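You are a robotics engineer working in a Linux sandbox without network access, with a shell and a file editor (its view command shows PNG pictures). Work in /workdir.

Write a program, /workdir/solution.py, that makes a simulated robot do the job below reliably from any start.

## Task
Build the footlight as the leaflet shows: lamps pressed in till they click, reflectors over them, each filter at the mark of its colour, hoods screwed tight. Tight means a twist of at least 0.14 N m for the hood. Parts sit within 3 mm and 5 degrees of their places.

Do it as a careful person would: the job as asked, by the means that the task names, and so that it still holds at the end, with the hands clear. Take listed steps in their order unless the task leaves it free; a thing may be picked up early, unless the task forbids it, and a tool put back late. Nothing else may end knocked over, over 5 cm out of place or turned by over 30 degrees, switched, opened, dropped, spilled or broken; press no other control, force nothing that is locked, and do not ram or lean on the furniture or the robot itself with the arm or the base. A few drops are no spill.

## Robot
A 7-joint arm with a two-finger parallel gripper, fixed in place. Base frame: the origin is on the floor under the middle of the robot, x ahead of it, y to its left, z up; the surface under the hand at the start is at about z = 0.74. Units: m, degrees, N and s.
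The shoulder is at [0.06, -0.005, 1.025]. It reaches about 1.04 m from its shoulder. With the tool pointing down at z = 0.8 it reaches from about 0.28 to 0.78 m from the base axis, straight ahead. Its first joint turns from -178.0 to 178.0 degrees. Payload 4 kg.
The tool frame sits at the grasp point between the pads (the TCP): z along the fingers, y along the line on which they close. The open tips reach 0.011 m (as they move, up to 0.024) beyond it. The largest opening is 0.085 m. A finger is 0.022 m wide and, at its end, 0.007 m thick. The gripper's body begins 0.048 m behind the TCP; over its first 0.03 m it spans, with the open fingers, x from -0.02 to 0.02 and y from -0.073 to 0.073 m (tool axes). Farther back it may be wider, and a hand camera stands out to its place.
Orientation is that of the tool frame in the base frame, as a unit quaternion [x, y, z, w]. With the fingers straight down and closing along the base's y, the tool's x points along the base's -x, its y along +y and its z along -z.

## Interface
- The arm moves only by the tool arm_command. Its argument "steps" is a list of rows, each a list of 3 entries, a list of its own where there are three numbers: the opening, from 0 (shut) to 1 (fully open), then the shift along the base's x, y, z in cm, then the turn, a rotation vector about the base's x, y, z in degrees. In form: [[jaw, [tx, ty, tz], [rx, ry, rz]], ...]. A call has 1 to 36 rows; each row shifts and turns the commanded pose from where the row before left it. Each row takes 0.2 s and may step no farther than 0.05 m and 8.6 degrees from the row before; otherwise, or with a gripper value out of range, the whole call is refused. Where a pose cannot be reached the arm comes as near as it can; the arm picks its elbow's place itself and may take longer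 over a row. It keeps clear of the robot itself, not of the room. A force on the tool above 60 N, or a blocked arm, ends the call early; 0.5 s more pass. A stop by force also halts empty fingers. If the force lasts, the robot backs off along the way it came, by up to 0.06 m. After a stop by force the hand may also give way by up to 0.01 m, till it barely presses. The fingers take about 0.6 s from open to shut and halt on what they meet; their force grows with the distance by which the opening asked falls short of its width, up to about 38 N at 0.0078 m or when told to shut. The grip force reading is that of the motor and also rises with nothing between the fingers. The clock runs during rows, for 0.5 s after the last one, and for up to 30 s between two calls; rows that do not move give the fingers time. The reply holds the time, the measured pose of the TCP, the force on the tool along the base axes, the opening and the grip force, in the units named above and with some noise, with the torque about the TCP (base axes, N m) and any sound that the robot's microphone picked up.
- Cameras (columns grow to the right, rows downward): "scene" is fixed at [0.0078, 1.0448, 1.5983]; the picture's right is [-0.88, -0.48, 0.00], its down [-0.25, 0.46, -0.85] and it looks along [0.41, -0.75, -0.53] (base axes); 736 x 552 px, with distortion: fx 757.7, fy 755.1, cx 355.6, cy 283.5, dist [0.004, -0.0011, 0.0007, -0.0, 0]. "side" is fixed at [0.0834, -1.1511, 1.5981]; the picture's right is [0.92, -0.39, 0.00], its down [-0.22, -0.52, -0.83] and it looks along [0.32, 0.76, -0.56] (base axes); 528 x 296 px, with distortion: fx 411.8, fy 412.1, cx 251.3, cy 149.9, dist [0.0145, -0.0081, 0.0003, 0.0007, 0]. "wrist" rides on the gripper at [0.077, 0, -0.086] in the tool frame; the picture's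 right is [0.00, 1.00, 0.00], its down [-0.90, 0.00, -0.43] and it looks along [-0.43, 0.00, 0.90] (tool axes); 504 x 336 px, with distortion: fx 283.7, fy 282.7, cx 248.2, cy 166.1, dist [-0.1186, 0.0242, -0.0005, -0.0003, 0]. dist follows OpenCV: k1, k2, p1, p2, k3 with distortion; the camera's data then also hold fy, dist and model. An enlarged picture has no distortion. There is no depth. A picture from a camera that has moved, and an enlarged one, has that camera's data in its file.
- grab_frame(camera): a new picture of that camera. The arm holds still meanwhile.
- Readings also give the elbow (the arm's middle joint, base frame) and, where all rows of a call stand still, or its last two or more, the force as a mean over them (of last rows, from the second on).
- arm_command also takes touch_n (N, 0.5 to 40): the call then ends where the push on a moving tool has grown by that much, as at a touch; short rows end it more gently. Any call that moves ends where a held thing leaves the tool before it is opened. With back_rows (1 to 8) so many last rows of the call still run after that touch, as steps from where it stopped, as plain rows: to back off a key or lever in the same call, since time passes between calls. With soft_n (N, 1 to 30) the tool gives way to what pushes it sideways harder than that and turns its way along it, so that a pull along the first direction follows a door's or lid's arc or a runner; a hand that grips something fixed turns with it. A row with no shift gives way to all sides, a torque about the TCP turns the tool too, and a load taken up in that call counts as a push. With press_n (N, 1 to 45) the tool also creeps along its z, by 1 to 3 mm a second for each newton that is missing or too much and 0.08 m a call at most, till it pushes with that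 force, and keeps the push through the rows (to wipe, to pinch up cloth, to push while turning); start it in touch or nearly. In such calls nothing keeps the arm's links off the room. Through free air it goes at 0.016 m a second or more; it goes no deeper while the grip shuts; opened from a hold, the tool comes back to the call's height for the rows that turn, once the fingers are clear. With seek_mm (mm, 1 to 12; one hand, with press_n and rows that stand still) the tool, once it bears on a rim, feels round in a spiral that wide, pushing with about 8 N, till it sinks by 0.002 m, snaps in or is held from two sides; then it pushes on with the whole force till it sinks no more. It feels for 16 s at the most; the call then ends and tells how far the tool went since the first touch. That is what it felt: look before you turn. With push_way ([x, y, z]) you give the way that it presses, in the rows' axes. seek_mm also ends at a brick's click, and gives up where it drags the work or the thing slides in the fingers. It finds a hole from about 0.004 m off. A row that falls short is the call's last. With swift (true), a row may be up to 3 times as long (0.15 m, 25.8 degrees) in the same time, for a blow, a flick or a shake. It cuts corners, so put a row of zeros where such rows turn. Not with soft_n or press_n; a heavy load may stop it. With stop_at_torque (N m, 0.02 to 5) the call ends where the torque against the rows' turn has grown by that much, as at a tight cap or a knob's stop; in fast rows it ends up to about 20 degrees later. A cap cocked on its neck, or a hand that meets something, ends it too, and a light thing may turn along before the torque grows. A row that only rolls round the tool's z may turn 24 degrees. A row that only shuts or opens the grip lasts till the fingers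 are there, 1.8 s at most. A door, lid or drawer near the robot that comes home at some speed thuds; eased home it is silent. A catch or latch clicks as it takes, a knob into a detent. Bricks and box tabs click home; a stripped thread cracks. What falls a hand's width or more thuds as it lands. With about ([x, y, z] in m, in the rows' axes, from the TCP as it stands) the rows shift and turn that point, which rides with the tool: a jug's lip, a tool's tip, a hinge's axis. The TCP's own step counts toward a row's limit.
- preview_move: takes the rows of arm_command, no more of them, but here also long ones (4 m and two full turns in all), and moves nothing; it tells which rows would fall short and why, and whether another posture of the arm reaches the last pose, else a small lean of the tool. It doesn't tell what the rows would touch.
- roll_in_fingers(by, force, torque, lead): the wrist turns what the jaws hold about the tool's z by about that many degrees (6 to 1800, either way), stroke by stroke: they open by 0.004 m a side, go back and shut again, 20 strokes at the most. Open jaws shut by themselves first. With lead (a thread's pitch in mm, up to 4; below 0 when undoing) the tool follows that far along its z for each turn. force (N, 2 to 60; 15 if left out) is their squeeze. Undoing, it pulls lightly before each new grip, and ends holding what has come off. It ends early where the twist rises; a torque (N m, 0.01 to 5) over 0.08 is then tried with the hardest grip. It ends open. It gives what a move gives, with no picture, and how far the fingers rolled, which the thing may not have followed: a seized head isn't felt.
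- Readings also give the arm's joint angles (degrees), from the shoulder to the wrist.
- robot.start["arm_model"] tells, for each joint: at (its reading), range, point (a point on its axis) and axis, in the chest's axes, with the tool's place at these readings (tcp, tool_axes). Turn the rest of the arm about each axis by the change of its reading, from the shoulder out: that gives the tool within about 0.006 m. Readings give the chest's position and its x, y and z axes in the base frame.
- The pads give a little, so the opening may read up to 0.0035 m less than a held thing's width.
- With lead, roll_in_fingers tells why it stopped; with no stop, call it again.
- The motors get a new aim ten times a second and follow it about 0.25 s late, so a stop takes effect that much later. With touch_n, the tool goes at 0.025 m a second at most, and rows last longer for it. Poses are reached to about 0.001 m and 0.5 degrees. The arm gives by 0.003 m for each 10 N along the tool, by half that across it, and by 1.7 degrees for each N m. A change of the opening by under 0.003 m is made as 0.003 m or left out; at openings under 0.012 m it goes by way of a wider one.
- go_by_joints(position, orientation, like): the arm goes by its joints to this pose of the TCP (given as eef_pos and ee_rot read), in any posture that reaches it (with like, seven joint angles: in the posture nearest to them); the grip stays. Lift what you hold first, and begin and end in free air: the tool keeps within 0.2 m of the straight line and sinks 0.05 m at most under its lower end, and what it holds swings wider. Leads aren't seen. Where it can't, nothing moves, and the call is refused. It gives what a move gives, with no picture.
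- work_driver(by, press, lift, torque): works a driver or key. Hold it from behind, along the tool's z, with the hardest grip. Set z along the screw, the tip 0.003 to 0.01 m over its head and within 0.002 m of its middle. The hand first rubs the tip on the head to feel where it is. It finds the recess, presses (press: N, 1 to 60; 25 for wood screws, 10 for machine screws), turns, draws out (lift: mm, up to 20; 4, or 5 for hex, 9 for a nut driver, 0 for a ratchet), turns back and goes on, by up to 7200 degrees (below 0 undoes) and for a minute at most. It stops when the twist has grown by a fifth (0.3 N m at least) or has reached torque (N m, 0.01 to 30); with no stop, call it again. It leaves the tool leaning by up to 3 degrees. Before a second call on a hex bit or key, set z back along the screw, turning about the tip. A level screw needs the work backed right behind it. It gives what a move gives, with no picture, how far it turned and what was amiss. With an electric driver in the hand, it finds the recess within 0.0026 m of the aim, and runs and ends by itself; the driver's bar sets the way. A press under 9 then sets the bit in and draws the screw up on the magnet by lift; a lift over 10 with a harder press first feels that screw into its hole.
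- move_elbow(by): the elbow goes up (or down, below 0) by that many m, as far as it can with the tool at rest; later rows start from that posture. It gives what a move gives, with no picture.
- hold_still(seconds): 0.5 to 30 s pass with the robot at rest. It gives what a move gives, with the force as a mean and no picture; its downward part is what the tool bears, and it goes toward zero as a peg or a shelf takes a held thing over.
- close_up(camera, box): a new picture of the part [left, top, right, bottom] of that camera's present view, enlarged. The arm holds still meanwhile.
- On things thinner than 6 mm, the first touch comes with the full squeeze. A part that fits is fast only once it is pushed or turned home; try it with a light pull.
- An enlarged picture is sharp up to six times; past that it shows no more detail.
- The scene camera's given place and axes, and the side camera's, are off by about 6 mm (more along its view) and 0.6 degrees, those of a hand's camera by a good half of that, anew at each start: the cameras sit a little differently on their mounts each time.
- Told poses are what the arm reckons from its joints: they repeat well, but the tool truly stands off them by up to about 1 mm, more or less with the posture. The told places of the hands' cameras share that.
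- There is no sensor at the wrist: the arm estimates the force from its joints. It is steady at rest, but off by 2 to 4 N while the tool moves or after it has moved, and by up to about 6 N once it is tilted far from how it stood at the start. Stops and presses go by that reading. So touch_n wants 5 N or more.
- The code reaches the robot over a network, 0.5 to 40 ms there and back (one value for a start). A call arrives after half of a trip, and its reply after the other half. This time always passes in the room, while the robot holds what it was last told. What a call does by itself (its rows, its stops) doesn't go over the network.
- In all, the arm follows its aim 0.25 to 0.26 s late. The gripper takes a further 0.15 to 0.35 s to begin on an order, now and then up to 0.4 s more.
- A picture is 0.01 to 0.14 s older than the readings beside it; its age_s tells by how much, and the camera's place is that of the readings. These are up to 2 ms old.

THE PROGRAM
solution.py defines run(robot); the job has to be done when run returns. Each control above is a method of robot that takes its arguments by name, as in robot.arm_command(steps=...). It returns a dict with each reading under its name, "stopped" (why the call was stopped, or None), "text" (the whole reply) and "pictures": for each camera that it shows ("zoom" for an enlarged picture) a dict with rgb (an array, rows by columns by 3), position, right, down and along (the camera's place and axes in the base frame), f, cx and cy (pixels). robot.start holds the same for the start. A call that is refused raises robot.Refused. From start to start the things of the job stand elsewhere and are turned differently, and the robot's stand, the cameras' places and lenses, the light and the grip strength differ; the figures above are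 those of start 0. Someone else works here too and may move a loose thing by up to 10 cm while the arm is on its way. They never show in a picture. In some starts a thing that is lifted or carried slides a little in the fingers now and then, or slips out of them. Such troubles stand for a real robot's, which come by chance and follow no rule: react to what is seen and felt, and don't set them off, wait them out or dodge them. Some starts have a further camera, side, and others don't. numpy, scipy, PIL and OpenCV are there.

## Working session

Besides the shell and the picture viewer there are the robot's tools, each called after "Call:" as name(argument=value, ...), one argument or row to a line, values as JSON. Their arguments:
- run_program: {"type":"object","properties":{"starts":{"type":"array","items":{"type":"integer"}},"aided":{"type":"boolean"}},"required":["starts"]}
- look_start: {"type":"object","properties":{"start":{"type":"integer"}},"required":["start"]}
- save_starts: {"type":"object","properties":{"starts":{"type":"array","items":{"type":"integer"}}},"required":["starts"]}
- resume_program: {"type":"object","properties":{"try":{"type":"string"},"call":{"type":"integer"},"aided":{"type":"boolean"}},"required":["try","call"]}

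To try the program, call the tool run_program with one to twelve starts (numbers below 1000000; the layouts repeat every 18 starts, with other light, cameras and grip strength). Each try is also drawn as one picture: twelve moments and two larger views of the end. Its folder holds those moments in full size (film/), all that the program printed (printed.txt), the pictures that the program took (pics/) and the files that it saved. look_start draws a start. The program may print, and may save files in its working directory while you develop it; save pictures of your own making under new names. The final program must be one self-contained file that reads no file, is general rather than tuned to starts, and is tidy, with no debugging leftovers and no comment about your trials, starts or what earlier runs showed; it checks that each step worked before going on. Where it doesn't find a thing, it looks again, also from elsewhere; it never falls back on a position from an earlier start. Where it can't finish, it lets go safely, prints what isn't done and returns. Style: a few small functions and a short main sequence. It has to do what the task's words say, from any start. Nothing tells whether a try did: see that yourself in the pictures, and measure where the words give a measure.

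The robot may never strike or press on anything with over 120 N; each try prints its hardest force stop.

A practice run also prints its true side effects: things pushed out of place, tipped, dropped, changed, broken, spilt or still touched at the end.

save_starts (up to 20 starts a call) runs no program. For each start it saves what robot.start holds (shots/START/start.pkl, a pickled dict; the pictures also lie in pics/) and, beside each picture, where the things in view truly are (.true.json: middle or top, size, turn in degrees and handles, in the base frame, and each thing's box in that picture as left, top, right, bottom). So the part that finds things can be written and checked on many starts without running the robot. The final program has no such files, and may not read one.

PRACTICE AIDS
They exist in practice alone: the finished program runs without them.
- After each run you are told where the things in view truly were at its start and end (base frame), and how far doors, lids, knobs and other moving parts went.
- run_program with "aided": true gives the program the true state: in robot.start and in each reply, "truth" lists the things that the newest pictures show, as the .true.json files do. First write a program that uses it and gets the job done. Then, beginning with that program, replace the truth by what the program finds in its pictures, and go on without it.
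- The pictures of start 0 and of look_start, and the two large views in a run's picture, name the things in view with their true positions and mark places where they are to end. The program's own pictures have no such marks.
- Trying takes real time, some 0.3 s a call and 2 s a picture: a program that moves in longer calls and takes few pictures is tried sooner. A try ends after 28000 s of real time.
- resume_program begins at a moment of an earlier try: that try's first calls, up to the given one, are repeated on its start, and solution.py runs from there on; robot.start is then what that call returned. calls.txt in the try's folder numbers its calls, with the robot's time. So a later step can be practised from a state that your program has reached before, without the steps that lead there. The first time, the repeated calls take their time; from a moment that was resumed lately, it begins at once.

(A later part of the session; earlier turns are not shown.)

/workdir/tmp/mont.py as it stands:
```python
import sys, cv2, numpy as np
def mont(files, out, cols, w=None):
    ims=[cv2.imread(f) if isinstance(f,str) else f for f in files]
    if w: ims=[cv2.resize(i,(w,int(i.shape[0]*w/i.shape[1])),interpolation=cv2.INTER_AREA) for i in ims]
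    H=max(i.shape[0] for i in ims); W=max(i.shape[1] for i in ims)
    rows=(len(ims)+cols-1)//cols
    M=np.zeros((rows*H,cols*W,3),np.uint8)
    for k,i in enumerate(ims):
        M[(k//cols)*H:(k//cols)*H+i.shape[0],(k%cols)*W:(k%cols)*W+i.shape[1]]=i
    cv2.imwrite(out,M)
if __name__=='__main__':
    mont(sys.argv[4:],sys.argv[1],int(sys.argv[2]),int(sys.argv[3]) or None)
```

View /workdir/tmp/a.png

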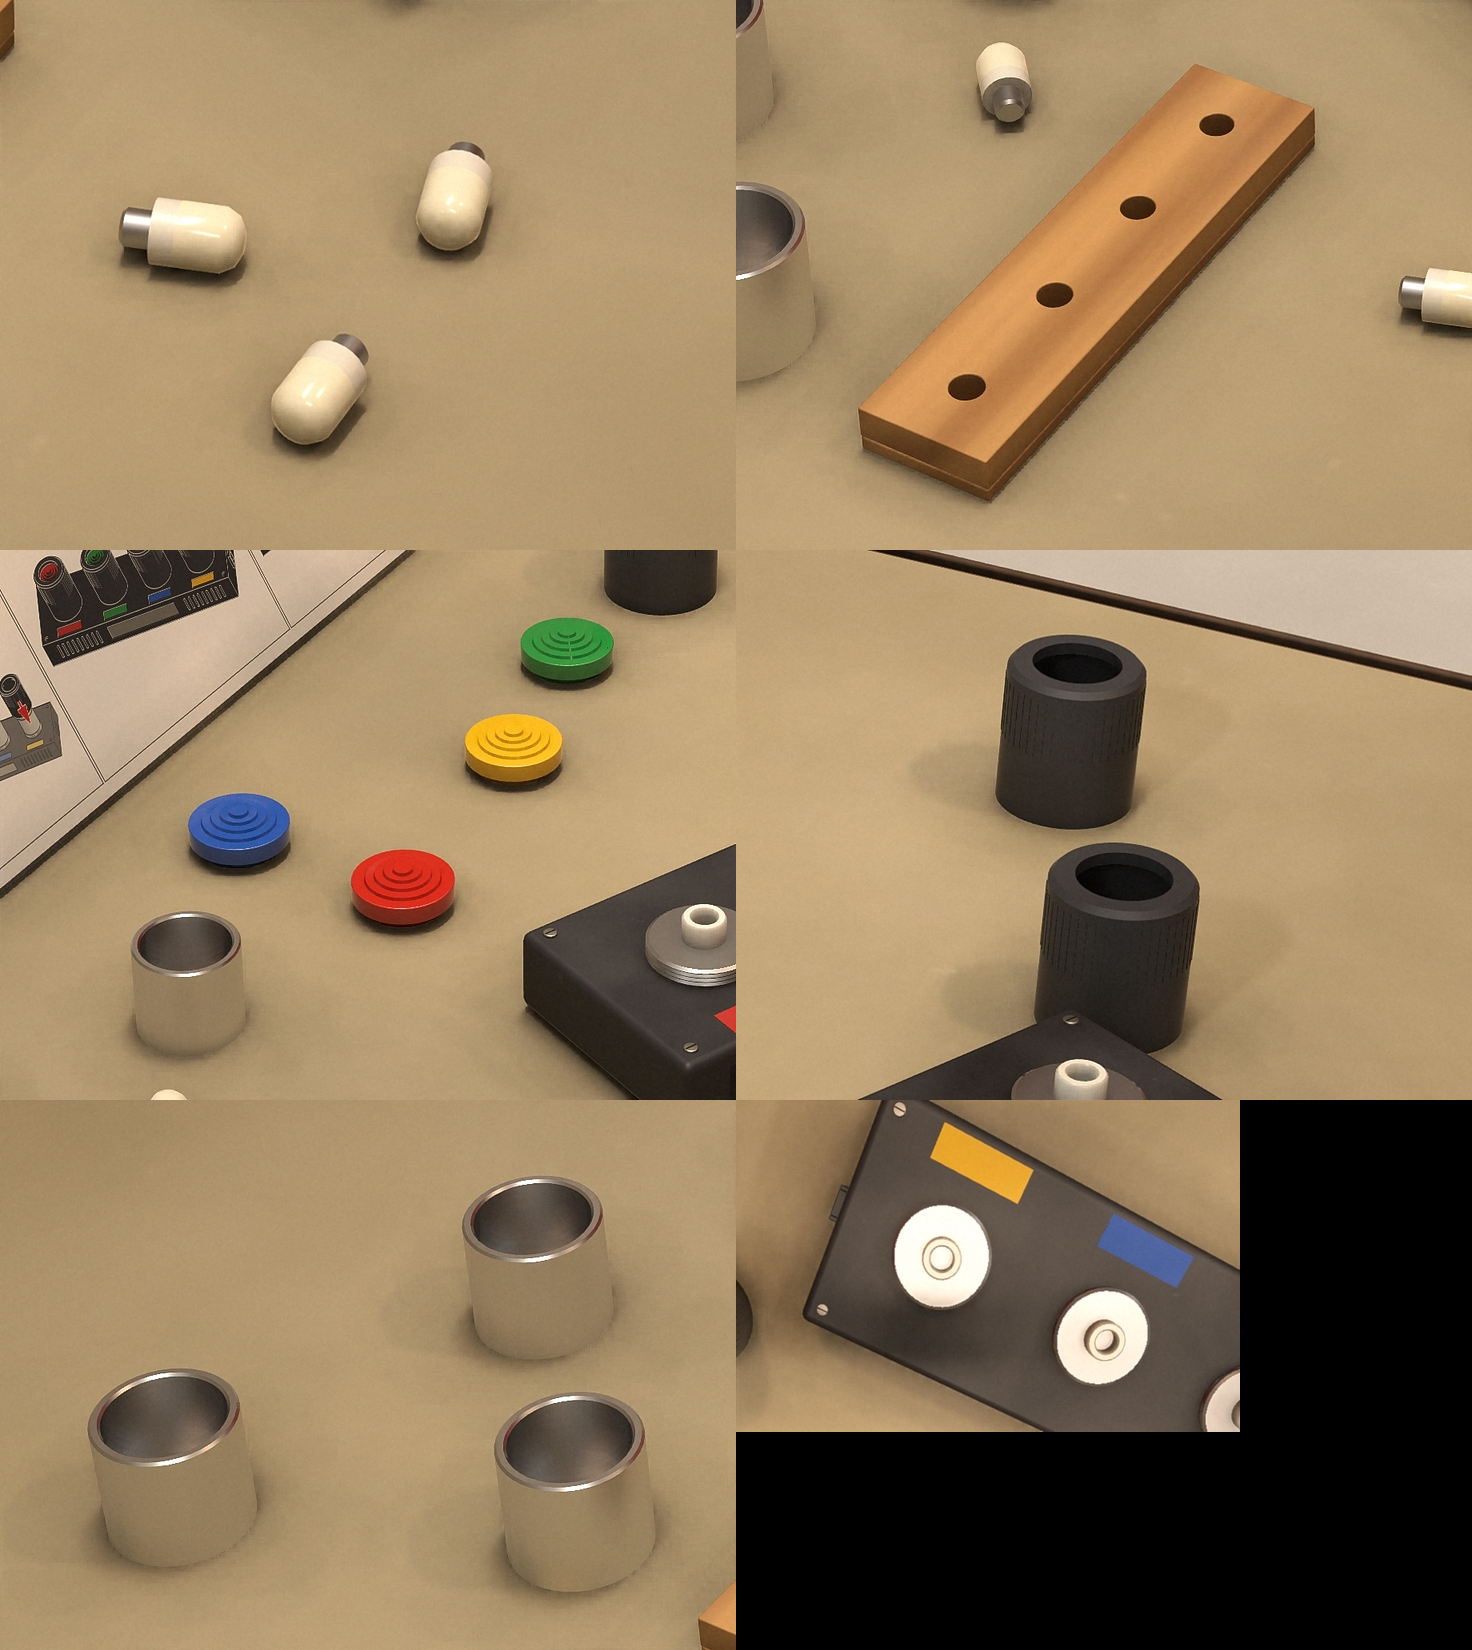

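```bash
cd /workdir; python3 tmp/mont.py tmp/a.png 3 0 shots/{1,2,3,4,5,6,7,8,9}/pics/000_scene.png;  python3 tmp/mont.py tmp/b.png 3 0 shots/{10,11,12,13,14,15,16,17,0}/pics/000_scene.png; python3 tmp/mont.py tmp/c.png 4 0 shots/{0,1,2,3,4,5,6,7,8,9,10,11,12,13,14,15,16,17}/pics/000_wrist.png
python3 - <<'EOF'
import json,pickle,glob
for s in range(18):
    d=pickle.load(open(f'/workdir/shots/{s}/start.pkl','rb'))
    T={}
    for f in glob.glob(f'/workdir/shots/{s}/pics/*.true.json'):
        for t in json.load(open(f))['things']:
            T[(t['name'],tuple(t['centre']))]=t
    print('---',s,d['eef_pos'],d['chest position'],list(d['pictures']),d['pictures']['scene']['position'],d['pictures']['scene']['rgb'].shape, d['pictures']['wrist']['rgb'].shape,d['pictures']['wrist']['f'], d['joint angles'])
    by={}
    for k,t in sorted(T.items()):
        by.setdefault((t['name'],tuple(t['size'])),[]).append((t['centre'],t['yaw'],t['tilt']))
    for k,v in by.items(): print('  ',k,v if 'lamp' in k[0] or 'housing' in k[0] else [x[0] for x in v])
EOF
```

```text
--- 0 [0.4501, -0.184, 1.0605] [0.0, -0.0001, 1.025] ['scene', 'wrist', 'side'] [0.0078 1.0448 1.5983] (552, 736, 3) (336, 504, 3) 283.7 [5.0, 19.5, 43.5, 84.7, -13.5, 81.1, -140.9]
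   ('blue filter', (0.044, 0.044, 0.02)) [[0.736, 0.04, 0.75]]
   ('footlight housing', (0.36, 0.11, 0.057)) [([0.448, -0.061, 0.768], -115.0, 0)]
   ('green filter', (0.044, 0.044, 0.02)) [[0.686, -0.161, 0.75]]
   ('hood', (0.056, 0.056, 0.061)) [[0.427, -0.306, 0.77], [0.504, -0.46, 0.77], [0.683, -0.249, 0.77]]
   ('lamp', (0.016, 0.016, 0.03)) [([0.42, 0.265, 0.748], 90.0, 90), ([0.423, 0.19, 0.748], 107.0, 90), ([0.474, 0.235, 0.748], -162.0, 90), ([0.649, 0.218, 0.748], -48.0, 90)]
   ('red filter', (0.044, 0.044, 0.02)) [[0.652, 0.042, 0.75]]
   ('reflector', (0.044, 0.044, 0.04)) [[0.657, 0.344, 0.76], [0.685, 0.153, 0.76], [0.733, 0.266, 0.76], [0.768, 0.395, 0.76]]
   ('yellow filter', (0.044, 0.044, 0.02)) [[0.665, -0.075, 0.75]]
--- 1 [0.5104, -0.1872, 1.0138] [0.0, 0.0001, 1.0248] ['scene', 'wrist', 'side'] [ 0.2018 -0.9898  1.4436] (552, 736, 3) (336, 504, 3) 283.7 [1.3, 28.6, 39.1, 80.0, -18.0, 77.7, -141.8]
   ('blue filter', (0.044, 0.044, 0.02)) [[0.752, -0.104, 0.75]]
   ('footlight housing', (0.36, 0.11, 0.057)) [([0.603, -0.238, 0.768], -90.0, 0)]
   ('green filter', (0.044, 0.044, 0.02)) [[0.735, -0.381, 0.75]]
   ('hood', (0.056, 0.056, 0.061)) [[0.402, -0.53, 0.77], [0.416, -0.394, 0.77], [0.686, -0.465, 0.77]]
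   ('lamp', (0.016, 0.016, 0.03)) [([0.4, -0.074, 0.748], -132.0, 90), ([0.462, -0.075, 0.748], -29.0, 90), ([0.468, 0.132, 0.748], 167.0, 90), ([0.642, 0.164, 0.748], 132.0, 90)]
   ('red filter', (0.044, 0.044, 0.02)) [[0.705, -0.2, 0.75]]
   ('reflector', (0.044, 0.044, 0.04)) [[0.64, 0.009, 0.76], [0.663, 0.107, 0.76], [0.722, 0.001, 0.76], [0.829, 0.051, 0.76]]
   ('yellow filter', (0.044, 0.044, 0.02)) [[0.73, -0.274, 0.75]]
--- 2 [0.3653, -0.2801, 1.0226] [-0.0001, 0.0001, 1.0248] ['scene', 'wrist', 'side'] [0.0807 0.4324 1.5332] (552, 736, 3) (336, 504, 3) 283.7 [-36.1, 15.7, 8.7, 92.5, -2.5, 71.9, -134.9]
   ('blue filter', (0.044, 0.044, 0.02)) [[0.743, 0.04, 0.75]]
   ('footlight housing', (0.36, 0.11, 0.057)) [([0.495, -0.167, 0.768], -59.0, 0)]
   ('green filter', (0.044, 0.044, 0.02)) [[0.691, -0.288, 0.75]]
   ('hood', (0.056, 0.056, 0.061)) [[0.491, -0.499, 0.77], [0.497, -0.406, 0.77], [0.677, -0.408, 0.77]]
   ('lamp', (0.016, 0.016, 0.03)) [([0.393, 0.095, 0.748], -9.0, 90), ([0.528, 0.082, 0.748], -120.0, 90), ([0.592, 0.066, 0.763], -92.0, 0), ([0.593, 0.111, 0.763], -92.0, 0)]
   ('red filter', (0.044, 0.044, 0.02)) [[0.73, -0.124, 0.75]]
   ('reflector', (0.044, 0.044, 0.04)) [[0.565, 0.284, 0.76], [0.671, 0.11, 0.76], [0.707, 0.243, 0.76], [0.878, 0.102, 0.76]]
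   ('yellow filter', (0.044, 0.044, 0.02)) [[0.73, -0.212, 0.75]]
--- 3 [0.3184, -0.3318, 1.0134] [0.0001, -0.0, 1.0249] ['scene', 'wrist', 'side'] [0.0781 0.4513 1.545 ] (552, 736, 3) (336, 504, 3) 283.7 [-51.8, 17.1, 0.7, 92.3, -0.4, 70.6, -127.3]
   ('blue filter', (0.044, 0.044, 0.02)) [[0.654, -0.004, 0.75]]
   ('footlight housing', (0.36, 0.11, 0.057)) [([0.51, -0.12, 0.768], -87.0, 0)]
   ('green filter', (0.044, 0.044, 0.02)) [[0.681, -0.259, 0.75]]
   ('hood', (0.056, 0.056, 0.061)) [[0.472, -0.382, 0.77], [0.53, -0.496, 0.77], [0.618, -0.403, 0.77]]
   ('lamp', (0.016, 0.016, 0.03)) [([0.433, 0.11, 0.748], -67.0, 90), ([0.443, 0.216, 0.748], -129.0, 90), ([0.531, 0.275, 0.763], -90.0, 0), ([0.601, 0.234, 0.748], 137.0, 90)]
   ('red filter', (0.044, 0.044, 0.02)) [[0.69, -0.079, 0.75]]
   ('reflector', (0.044, 0.044, 0.04)) [[0.631, 0.145, 0.76], [0.673, 0.253, 0.76], [0.707, 0.115, 0.76], [0.778, 0.259, 0.76]]
   ('yellow filter', (0.044, 0.044, 0.02)) [[0.641, -0.169, 0.75]]
--- 4 [0.4649, -0.1639, 1.0928] [0.0, -0.0001, 1.0247] ['scene', 'wrist', 'side'] [-0.0147 -1.0033  1.4517] (552, 736, 3) (336, 504, 3) 283.7 [1.0, 18.2, 33.5, 78.4, -9.9, 86.4, -148.3]
   ('blue filter', (0.044, 0.044, 0.02)) [[0.699, -0.144, 0.75]]
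   ('footlight housing', (0.36, 0.11, 0.057)) [([0.439, -0.279, 0.768], -2.0, 0)]
   ('green filter', (0.044, 0.044, 0.02)) [[0.706, -0.501, 0.75]]
   ('hood', (0.056, 0.056, 0.061)) [[0.434, -0.399, 0.77], [0.478, -0.626, 0.77], [0.552, -0.517, 0.77]]
   ('lamp', (0.016, 0.016, 0.03)) [([0.333, 0.026, 0.748], 33.0, 90), ([0.437, -0.088, 0.748], 155.0, 90), ([0.438, -0.01, 0.748], -169.0, 90), ([0.511, -0.004, 0.763], -91.0, 0)]
   ('red filter', (0.044, 0.044, 0.02)) [[0.69, -0.26, 0.75]]
   ('reflector', (0.044, 0.044, 0.04)) [[0.589, -0.023, 0.76], [0.6, 0.084, 0.76], [0.735, 0.103, 0.76], [0.744, 0.002, 0.76]]
   ('yellow filter', (0.044, 0.044, 0.02)) [[0.669, -0.343, 0.75]]
--- 5 [0.504, 0.1251, 1.0084] [-0.0, -0.0, 1.0246] ['scene', 'wrist', 'side'] [-0.0804 -0.7331  1.6001] (552, 736, 3) (336, 504, 3) 283.7 [-13.7, 29.9, -47.4, 83.9, 22.3, 76.0, 144.8]
   ('blue filter', (0.044, 0.044, 0.02)) [[0.688, -0.084, 0.75]]
   ('footlight housing', (0.36, 0.11, 0.057)) [([0.42, -0.206, 0.768], -12.0, 0)]
   ('green filter', (0.044, 0.044, 0.02)) [[0.701, -0.344, 0.75]]
   ('hood', (0.056, 0.056, 0.061)) [[0.425, -0.597, 0.77], [0.496, -0.494, 0.77], [0.547, -0.376, 0.77]]
   ('lamp', (0.016, 0.016, 0.03)) [([0.396, 0.16, 0.748], -142.0, 90), ([0.492, 0.005, 0.748], 162.0, 90), ([0.567, 0.259, 0.748], 143.0, 90), ([0.609, 0.095, 0.748], 104.0, 90)]
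   ('red filter', (0.044, 0.044, 0.02)) [[0.698, -0.162, 0.75]]
   ('reflector', (0.044, 0.044, 0.04)) [[0.577, -0.037, 0.76], [0.606, 0.166, 0.76], [0.669, 0.08, 0.76], [0.76, 0.218, 0.76]]
   ('yellow filter', (0.044, 0.044, 0.02)) [[0.667, -0.269, 0.75]]
--- 6 [0.3991, 0.1351, 1.0302] [0.0001, -0.0, 1.0247] ['scene', 'wrist', 'side'] [-0.1746 -1.1069  2.2006] (552, 736, 3) (336, 504, 3) 283.7 [-23.9, 17.3, -58.8, 98.1, 15.4, 73.4, 141.8]
   ('blue filter', (0.044, 0.044, 0.02)) [[0.73, -0.11, 0.75]]
   ('footlight housing', (0.36, 0.11, 0.057)) [([0.558, -0.202, 0.768], -96.0, 0)]
   ('green filter', (0.044, 0.044, 0.02)) [[0.75, -0.351, 0.75]]
   ('hood', (0.056, 0.056, 0.061)) [[0.417, -0.387, 0.77], [0.569, -0.469, 0.77], [0.693, -0.483, 0.77]]
   ('lamp', (0.016, 0.016, 0.03)) [([0.447, 0.006, 0.748], 119.0, 90), ([0.465, 0.161, 0.748], -119.0, 90), ([0.516, 0.039, 0.748], 121.0, 90), ([0.614, 0.226, 0.748], -29.0, 90)]
   ('red filter', (0.044, 0.044, 0.02)) [[0.681, -0.179, 0.75]]
   ('reflector', (0.044, 0.044, 0.04)) [[0.648, 0.074, 0.76], [0.707, 0.214, 0.76], [0.708, -0.003, 0.76], [0.79, 0.09, 0.76]]
   ('yellow filter', (0.044, 0.044, 0.02)) [[0.716, -0.274, 0.75]]
--- 7 [0.3622, -0.283, 1.004] [-0.0, 0.0001, 1.0248] ['scene', 'wrist', 'side'] [0.2119 0.5378 1.6726] (552, 736, 3) (336, 504, 3) 283.7 [-40.4, 16.7, 3.9, 94.7, -1.2, 68.7, -135.5]
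   ('blue filter', (0.044, 0.044, 0.02)) [[0.718, -0.011, 0.75]]
   ('footlight housing', (0.36, 0.11, 0.057)) [([0.518, -0.078, 0.768], -97.0, 0)]
   ('green filter', (0.044, 0.044, 0.02)) [[0.65, -0.209, 0.75]]
   ('hood', (0.056, 0.056, 0.061)) [[0.344, -0.361, 0.77], [0.502, -0.351, 0.77], [0.677, -0.329, 0.77]]
   ('lamp', (0.016, 0.016, 0.03)) [([0.398, 0.147, 0.763], -85.0, 0), ([0.506, 0.19, 0.748], 135.0, 90), ([0.544, 0.259, 0.748], -93.0, 90), ([0.607, 0.22, 0.748], -142.0, 90)]
   ('red filter', (0.044, 0.044, 0.02)) [[0.643, -0.056, 0.75]]
   ('reflector', (0.044, 0.044, 0.04)) [[0.645, 0.143, 0.76], [0.646, 0.306, 0.76], [0.73, 0.301, 0.76], [0.741, 0.209, 0.76]]
   ('yellow filter', (0.044, 0.044, 0.02)) [[0.718, -0.086, 0.75]]
--- 8 [0.5542, -0.0446, 0.9977] [0.0, -0.0001, 1.0246] ['scene', 'wrist', 'side'] [ 0.0714 -1.233   1.5696] (552, 736, 3) (336, 504, 3) 283.7 [20.8, 31.6, 43.9, 80.1, -22.0, 77.0, -156.2]
   ('blue filter', (0.044, 0.044, 0.02)) [[0.689, -0.057, 0.75]]
   ('footlight housing', (0.36, 0.11, 0.057)) [([0.504, -0.21, 0.768], 71.0, 0)]
   ('green filter', (0.044, 0.044, 0.02)) [[0.726, -0.315, 0.75]]
   ('hood', (0.056, 0.056, 0.061)) [[0.364, -0.493, 0.77], [0.478, -0.495, 0.77], [0.613, -0.468, 0.77]]
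   ('lamp', (0.016, 0.016, 0.03)) [([0.304, 0.028, 0.748], 51.0, 90), ([0.349, 0.03, 0.748], -64.0, 90), ([0.471, 0.262, 0.748], -23.0, 90), ([0.515, 0.13, 0.763], -93.0, 0)]
   ('red filter', (0.044, 0.044, 0.02)) [[0.659, -0.157, 0.75]]
   ('reflector', (0.044, 0.044, 0.04)) [[0.59, 0.121, 0.76], [0.625, 0.029, 0.76], [0.646, 0.206, 0.76], [0.72, 0.115, 0.76]]
   ('yellow filter', (0.044, 0.044, 0.02)) [[0.661, -0.275, 0.75]]
--- 9 [0.4222, 0.1723, 1.0713] [-0.0, 0.0001, 1.0248] ['scene', 'wrist', 'side'] [ 0.1198 -0.8116  1.5165] (552, 736, 3) (336, 504, 3) 283.7 [-6.1, 17.1, -42.7, 86.3, 11.7, 81.1, 143.0]
   ('blue filter', (0.044, 0.044, 0.02)) [[0.658, -0.019, 0.75]]
   ('footlight housing', (0.36, 0.11, 0.057)) [([0.543, -0.213, 0.768], -92.0, 0)]
   ('green filter', (0.044, 0.044, 0.02)) [[0.659, -0.306, 0.75]]
   ('hood', (0.056, 0.056, 0.061)) [[0.391, -0.39, 0.77], [0.403, -0.501, 0.77], [0.697, -0.458, 0.77]]
   ('lamp', (0.016, 0.016, 0.03)) [([0.444, -0.034, 0.748], 6.0, 90), ([0.469, 0.043, 0.748], -44.0, 90), ([0.58, 0.06, 0.748], 148.0, 90), ([0.649, 0.046, 0.748], 177.0, 90)]
   ('red filter', (0.044, 0.044, 0.02)) [[0.694, -0.114, 0.75]]
   ('reflector', (0.044, 0.044, 0.04)) [[0.654, 0.101, 0.76], [0.664, 0.287, 0.76], [0.758, 0.191, 0.76], [0.794, 0.098, 0.76]]
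   ('yellow filter', (0.044, 0.044, 0.02)) [[0.696, -0.195, 0.75]]
--- 10 [0.395, -0.2645, 1.0217] [0.0, -0.0, 1.025] ['scene', 'wrist', 'side'] [0.2461 0.4586 1.5931] (552, 736, 3) (336, 504, 3) 283.7 [-25.6, 17.6, 17.5, 90.5, -5.5, 72.7, -136.0]
   ('blue filter', (0.044, 0.044, 0.02)) [[0.64, -0.024, 0.75]]
   ('footlight housing', (0.36, 0.11, 0.057)) [([0.438, -0.242, 0.768], 176.0, 0)]
   ('green filter', (0.044, 0.044, 0.02)) [[0.707, -0.332, 0.75]]
   ('hood', (0.056, 0.056, 0.061)) [[0.433, -0.431, 0.77], [0.595, -0.527, 0.77], [0.599, -0.43, 0.77]]
   ('lamp', (0.016, 0.016, 0.03)) [([0.423, 0.124, 0.763], -88.0, 0), ([0.49, 0.103, 0.748], -69.0, 90), ([0.554, -0.019, 0.748], -23.0, 90), ([0.598, 0.145, 0.748], 105.0, 90)]
   ('red filter', (0.044, 0.044, 0.02)) [[0.596, -0.096, 0.75]]
   ('reflector', (0.044, 0.044, 0.04)) [[0.65, 0.049, 0.76], [0.676, 0.142, 0.76], [0.689, 0.243, 0.76], [0.814, 0.072, 0.76]]
   ('yellow filter', (0.044, 0.044, 0.02)) [[0.693, -0.223, 0.75]]
--- 11 [0.3707, -0.2715, 1.0189] [0.0002, -0.0001, 1.0247] ['scene', 'wrist', 'side'] [-0.0058 -1.4696  2.0274] (552, 736, 3) (336, 504, 3) 283.7 [-32.0, 15.8, 12.3, 93.2, -3.5, 71.4, -135.2]
   ('blue filter', (0.044, 0.044, 0.02)) [[0.645, -0.122, 0.75]]
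   ('footlight housing', (0.36, 0.11, 0.057)) [([0.531, -0.29, 0.768], -90.0, 0)]
   ('green filter', (0.044, 0.044, 0.02)) [[0.712, -0.456, 0.75]]
   ('hood', (0.056, 0.056, 0.061)) [[0.402, -0.649, 0.77], [0.461, -0.539, 0.77], [0.577, -0.562, 0.77]]
   ('lamp', (0.016, 0.016, 0.03)) [([0.37, -0.186, 0.748], 163.0, 90), ([0.37, -0.043, 0.748], -86.0, 90), ([0.584, -0.075, 0.748], 59.0, 90), ([0.6, 0.096, 0.748], 167.0, 90)]
   ('red filter', (0.044, 0.044, 0.02)) [[0.637, -0.231, 0.75]]
   ('reflector', (0.044, 0.044, 0.04)) [[0.611, -0.017, 0.76], [0.63, 0.174, 0.76], [0.73, -0.079, 0.76], [0.76, 0.035, 0.76]]
   ('yellow filter', (0.044, 0.044, 0.02)) [[0.67, -0.362, 0.75]]
--- 12 [0.2608, -0.365, 1.0143] [0.0, -0.0, 1.0249] ['scene', 'wrist', 'side'] [0.2864 0.5621 1.5684] (552, 736, 3) (336, 504, 3) 283.7 [-60.3, 16.5, 1.3, 92.9, -0.3, 70.5, -118.4]
   ('blue filter', (0.044, 0.044, 0.02)) [[0.701, 0.015, 0.75]]
   ('footlight housing', (0.36, 0.11, 0.057)) [([0.496, -0.223, 0.768], 150.0, 0)]
   ('green filter', (0.044, 0.044, 0.02)) [[0.749, -0.298, 0.75]]
   ('hood', (0.056, 0.056, 0.061)) [[0.448, -0.583, 0.77], [0.589, -0.487, 0.77], [0.762, -0.407, 0.77]]
   ('lamp', (0.016, 0.016, 0.03)) [([0.426, 0.1, 0.748], -82.0, 90), ([0.436, 0.019, 0.748], 60.0, 90), ([0.499, 0.265, 0.748], 122.0, 90), ([0.63, 0.187, 0.748], -117.0, 90)]
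   ('red filter', (0.044, 0.044, 0.02)) [[0.718, -0.14, 0.75]]
   ('reflector', (0.044, 0.044, 0.04)) [[0.62, -0.044, 0.76], [0.687, 0.092, 0.76], [0.782, 0.046, 0.76], [0.827, 0.222, 0.76]]
   ('yellow filter', (0.044, 0.044, 0.02)) [[0.738, -0.222, 0.75]]
--- 13 [0.4401, 0.15, 1.0029] [-0.0, -0.0002, 1.0246] ['scene', 'wrist', 'side'] [0.1552 0.8992 1.5298] (552, 736, 3) (336, 504, 3) 283.7 [-13.8, 23.2, -49.8, 94.6, 18.6, 70.7, 140.1]
   ('blue filter', (0.044, 0.044, 0.02)) [[0.715, 0.198, 0.75]]
   ('footlight housing', (0.36, 0.11, 0.057)) [([0.506, 0.129, 0.768], -105.0, 0)]
   ('green filter', (0.044, 0.044, 0.02)) [[0.648, -0.042, 0.75]]
   ('hood', (0.056, 0.056, 0.061)) [[0.443, -0.165, 0.77], [0.536, -0.13, 0.77], [0.554, -0.323, 0.77]]
   ('lamp', (0.016, 0.016, 0.03)) [([0.332, 0.305, 0.748], -124.0, 90), ([0.373, 0.355, 0.748], 12.0, 90), ([0.523, 0.359, 0.763], -90.0, 0), ([0.615, 0.468, 0.748], -128.0, 90)]
   ('red filter', (0.044, 0.044, 0.02)) [[0.649, 0.202, 0.75]]
   ('reflector', (0.044, 0.044, 0.04)) [[0.665, 0.324, 0.76], [0.705, 0.588, 0.76], [0.746, 0.496, 0.76], [0.776, 0.427, 0.76]]
   ('yellow filter', (0.044, 0.044, 0.02)) [[0.686, 0.122, 0.75]]
--- 14 [0.3495, -0.2977, 1.0263] [0.0001, 0.0001, 1.0249] ['scene', 'wrist', 'side'] [0.096  0.3112 1.6612] (552, 736, 3) (336, 504, 3) 283.7 [-45.7, 15.9, 0.5, 91.4, -0.2, 72.7, -133.8]
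   ('blue filter', (0.044, 0.044, 0.02)) [[0.765, -0.132, 0.75]]
   ('footlight housing', (0.36, 0.11, 0.057)) [([0.468, -0.221, 0.768], -160.0, 0)]
   ('green filter', (0.044, 0.044, 0.02)) [[0.749, -0.355, 0.75]]
   ('hood', (0.056, 0.056, 0.061)) [[0.37, -0.436, 0.77], [0.4, -0.628, 0.77], [0.657, -0.39, 0.77]]
   ('lamp', (0.016, 0.016, 0.03)) [([0.467, -0.029, 0.748], -21.0, 90), ([0.477, 0.195, 0.748], 13.0, 90), ([0.548, -0.071, 0.748], 144.0, 90), ([0.671, 0.116, 0.748], -136.0, 90)]
   ('red filter', (0.044, 0.044, 0.02)) [[0.735, -0.208, 0.75]]
   ('reflector', (0.044, 0.044, 0.04)) [[0.639, -0.036, 0.76], [0.659, 0.189, 0.76], [0.726, -0.014, 0.76], [0.862, 0.132, 0.76]]
   ('yellow filter', (0.044, 0.044, 0.02)) [[0.711, -0.287, 0.75]]
--- 15 [0.4555, 0.2585, 1.0793] [-0.0, -0.0, 1.0249] ['scene', 'wrist', 'side'] [ 0.1467 -0.9256  1.9164] (552, 736, 3) (336, 504, 3) 283.7 [22.3, 23.5, -17.0, 71.7, 6.5, 86.0, 141.3]
   ('blue filter', (0.044, 0.044, 0.02)) [[0.646, -0.073, 0.75]]
   ('footlight housing', (0.36, 0.11, 0.057)) [([0.426, -0.195, 0.768], -43.0, 0)]
   ('green filter', (0.044, 0.044, 0.02)) [[0.689, -0.292, 0.75]]
   ('hood', (0.056, 0.056, 0.061)) [[0.391, -0.475, 0.77], [0.553, -0.441, 0.77], [0.637, -0.426, 0.77]]
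   ('lamp', (0.016, 0.016, 0.03)) [([0.505, 0.108, 0.763], -96.0, 0), ([0.51, 0.153, 0.763], -96.0, 0), ([0.577, 0.278, 0.748], -35.0, 90), ([0.649, -0.006, 0.748], -103.0, 90)]
   ('red filter', (0.044, 0.044, 0.02)) [[0.695, -0.156, 0.75]]
   ('reflector', (0.044, 0.044, 0.04)) [[0.64, 0.056, 0.76], [0.647, 0.209, 0.76], [0.723, 0.087, 0.76], [0.732, 0.226, 0.76]]
   ('yellow filter', (0.044, 0.044, 0.02)) [[0.642, -0.224, 0.75]]
--- 16 [0.4363, -0.1597, 1.0932] [0.0, -0.0001, 1.0247] ['scene', 'wrist', 'side'] [-0.2213  0.7448  1.607 ] (552, 736, 3) (336, 504, 3) 283.7 [-2.4, 13.5, 27.3, 83.5, -6.2, 84.4, -150.3]
   ('blue filter', (0.044, 0.044, 0.02)) [[0.655, -0.101, 0.75]]
   ('footlight housing', (0.36, 0.11, 0.057)) [([0.506, -0.155, 0.768], -92.0, 0)]
   ('green filter', (0.044, 0.044, 0.02)) [[0.622, -0.333, 0.75]]
   ('hood', (0.056, 0.056, 0.061)) [[0.399, -0.434, 0.77], [0.527, -0.561, 0.77], [0.696, -0.374, 0.77]]
   ('lamp', (0.016, 0.016, 0.03)) [([0.435, 0.155, 0.748], -97.0, 90), ([0.487, 0.119, 0.748], 166.0, 90), ([0.615, 0.002, 0.748], 75.0, 90), ([0.713, 0.308, 0.748], -110.0, 90)]
   ('red filter', (0.044, 0.044, 0.02)) [[0.611, -0.245, 0.75]]
   ('reflector', (0.044, 0.044, 0.04)) [[0.617, 0.131, 0.76], [0.618, 0.225, 0.76], [0.683, 0.048, 0.76], [0.74, 0.198, 0.76]]
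   ('yellow filter', (0.044, 0.044, 0.02)) [[0.699, -0.212, 0.75]]
--- 17 [0.4664, -0.0752, 1.0694] [0.0001, -0.0002, 1.0248] ['scene', 'wrist', 'side'] [-0.007  -1.1875  1.7607] (552, 736, 3) (336, 504, 3) 283.7 [12.6, 14.9, 30.8, 86.5, -7.7, 80.6, -161.3]
   ('blue filter', (0.044, 0.044, 0.02)) [[0.714, -0.061, 0.75]]
   ('footlight housing', (0.36, 0.11, 0.057)) [([0.552, -0.191, 0.768], -89.0, 0)]
   ('green filter', (0.044, 0.044, 0.02)) [[0.667, -0.375, 0.75]]
   ('hood', (0.056, 0.056, 0.061)) [[0.447, -0.452, 0.77], [0.503, -0.622, 0.77], [0.608, -0.514, 0.77]]
   ('lamp', (0.016, 0.016, 0.03)) [([0.368, 0.064, 0.748], -105.0, 90), ([0.383, 0.129, 0.748], 20.0, 90), ([0.44, -0.067, 0.748], -177.0, 90), ([0.482, 0.146, 0.748], 59.0, 90)]
   ('red filter', (0.044, 0.044, 0.02)) [[0.682, -0.131, 0.75]]
   ('reflector', (0.044, 0.044, 0.04)) [[0.597, 0.119, 0.76], [0.617, 0.044, 0.76], [0.736, 0.153, 0.76], [0.756, 0.068, 0.76]]
   ('yellow filter', (0.044, 0.044, 0.02)) [[0.669, -0.304, 0.75]]
```

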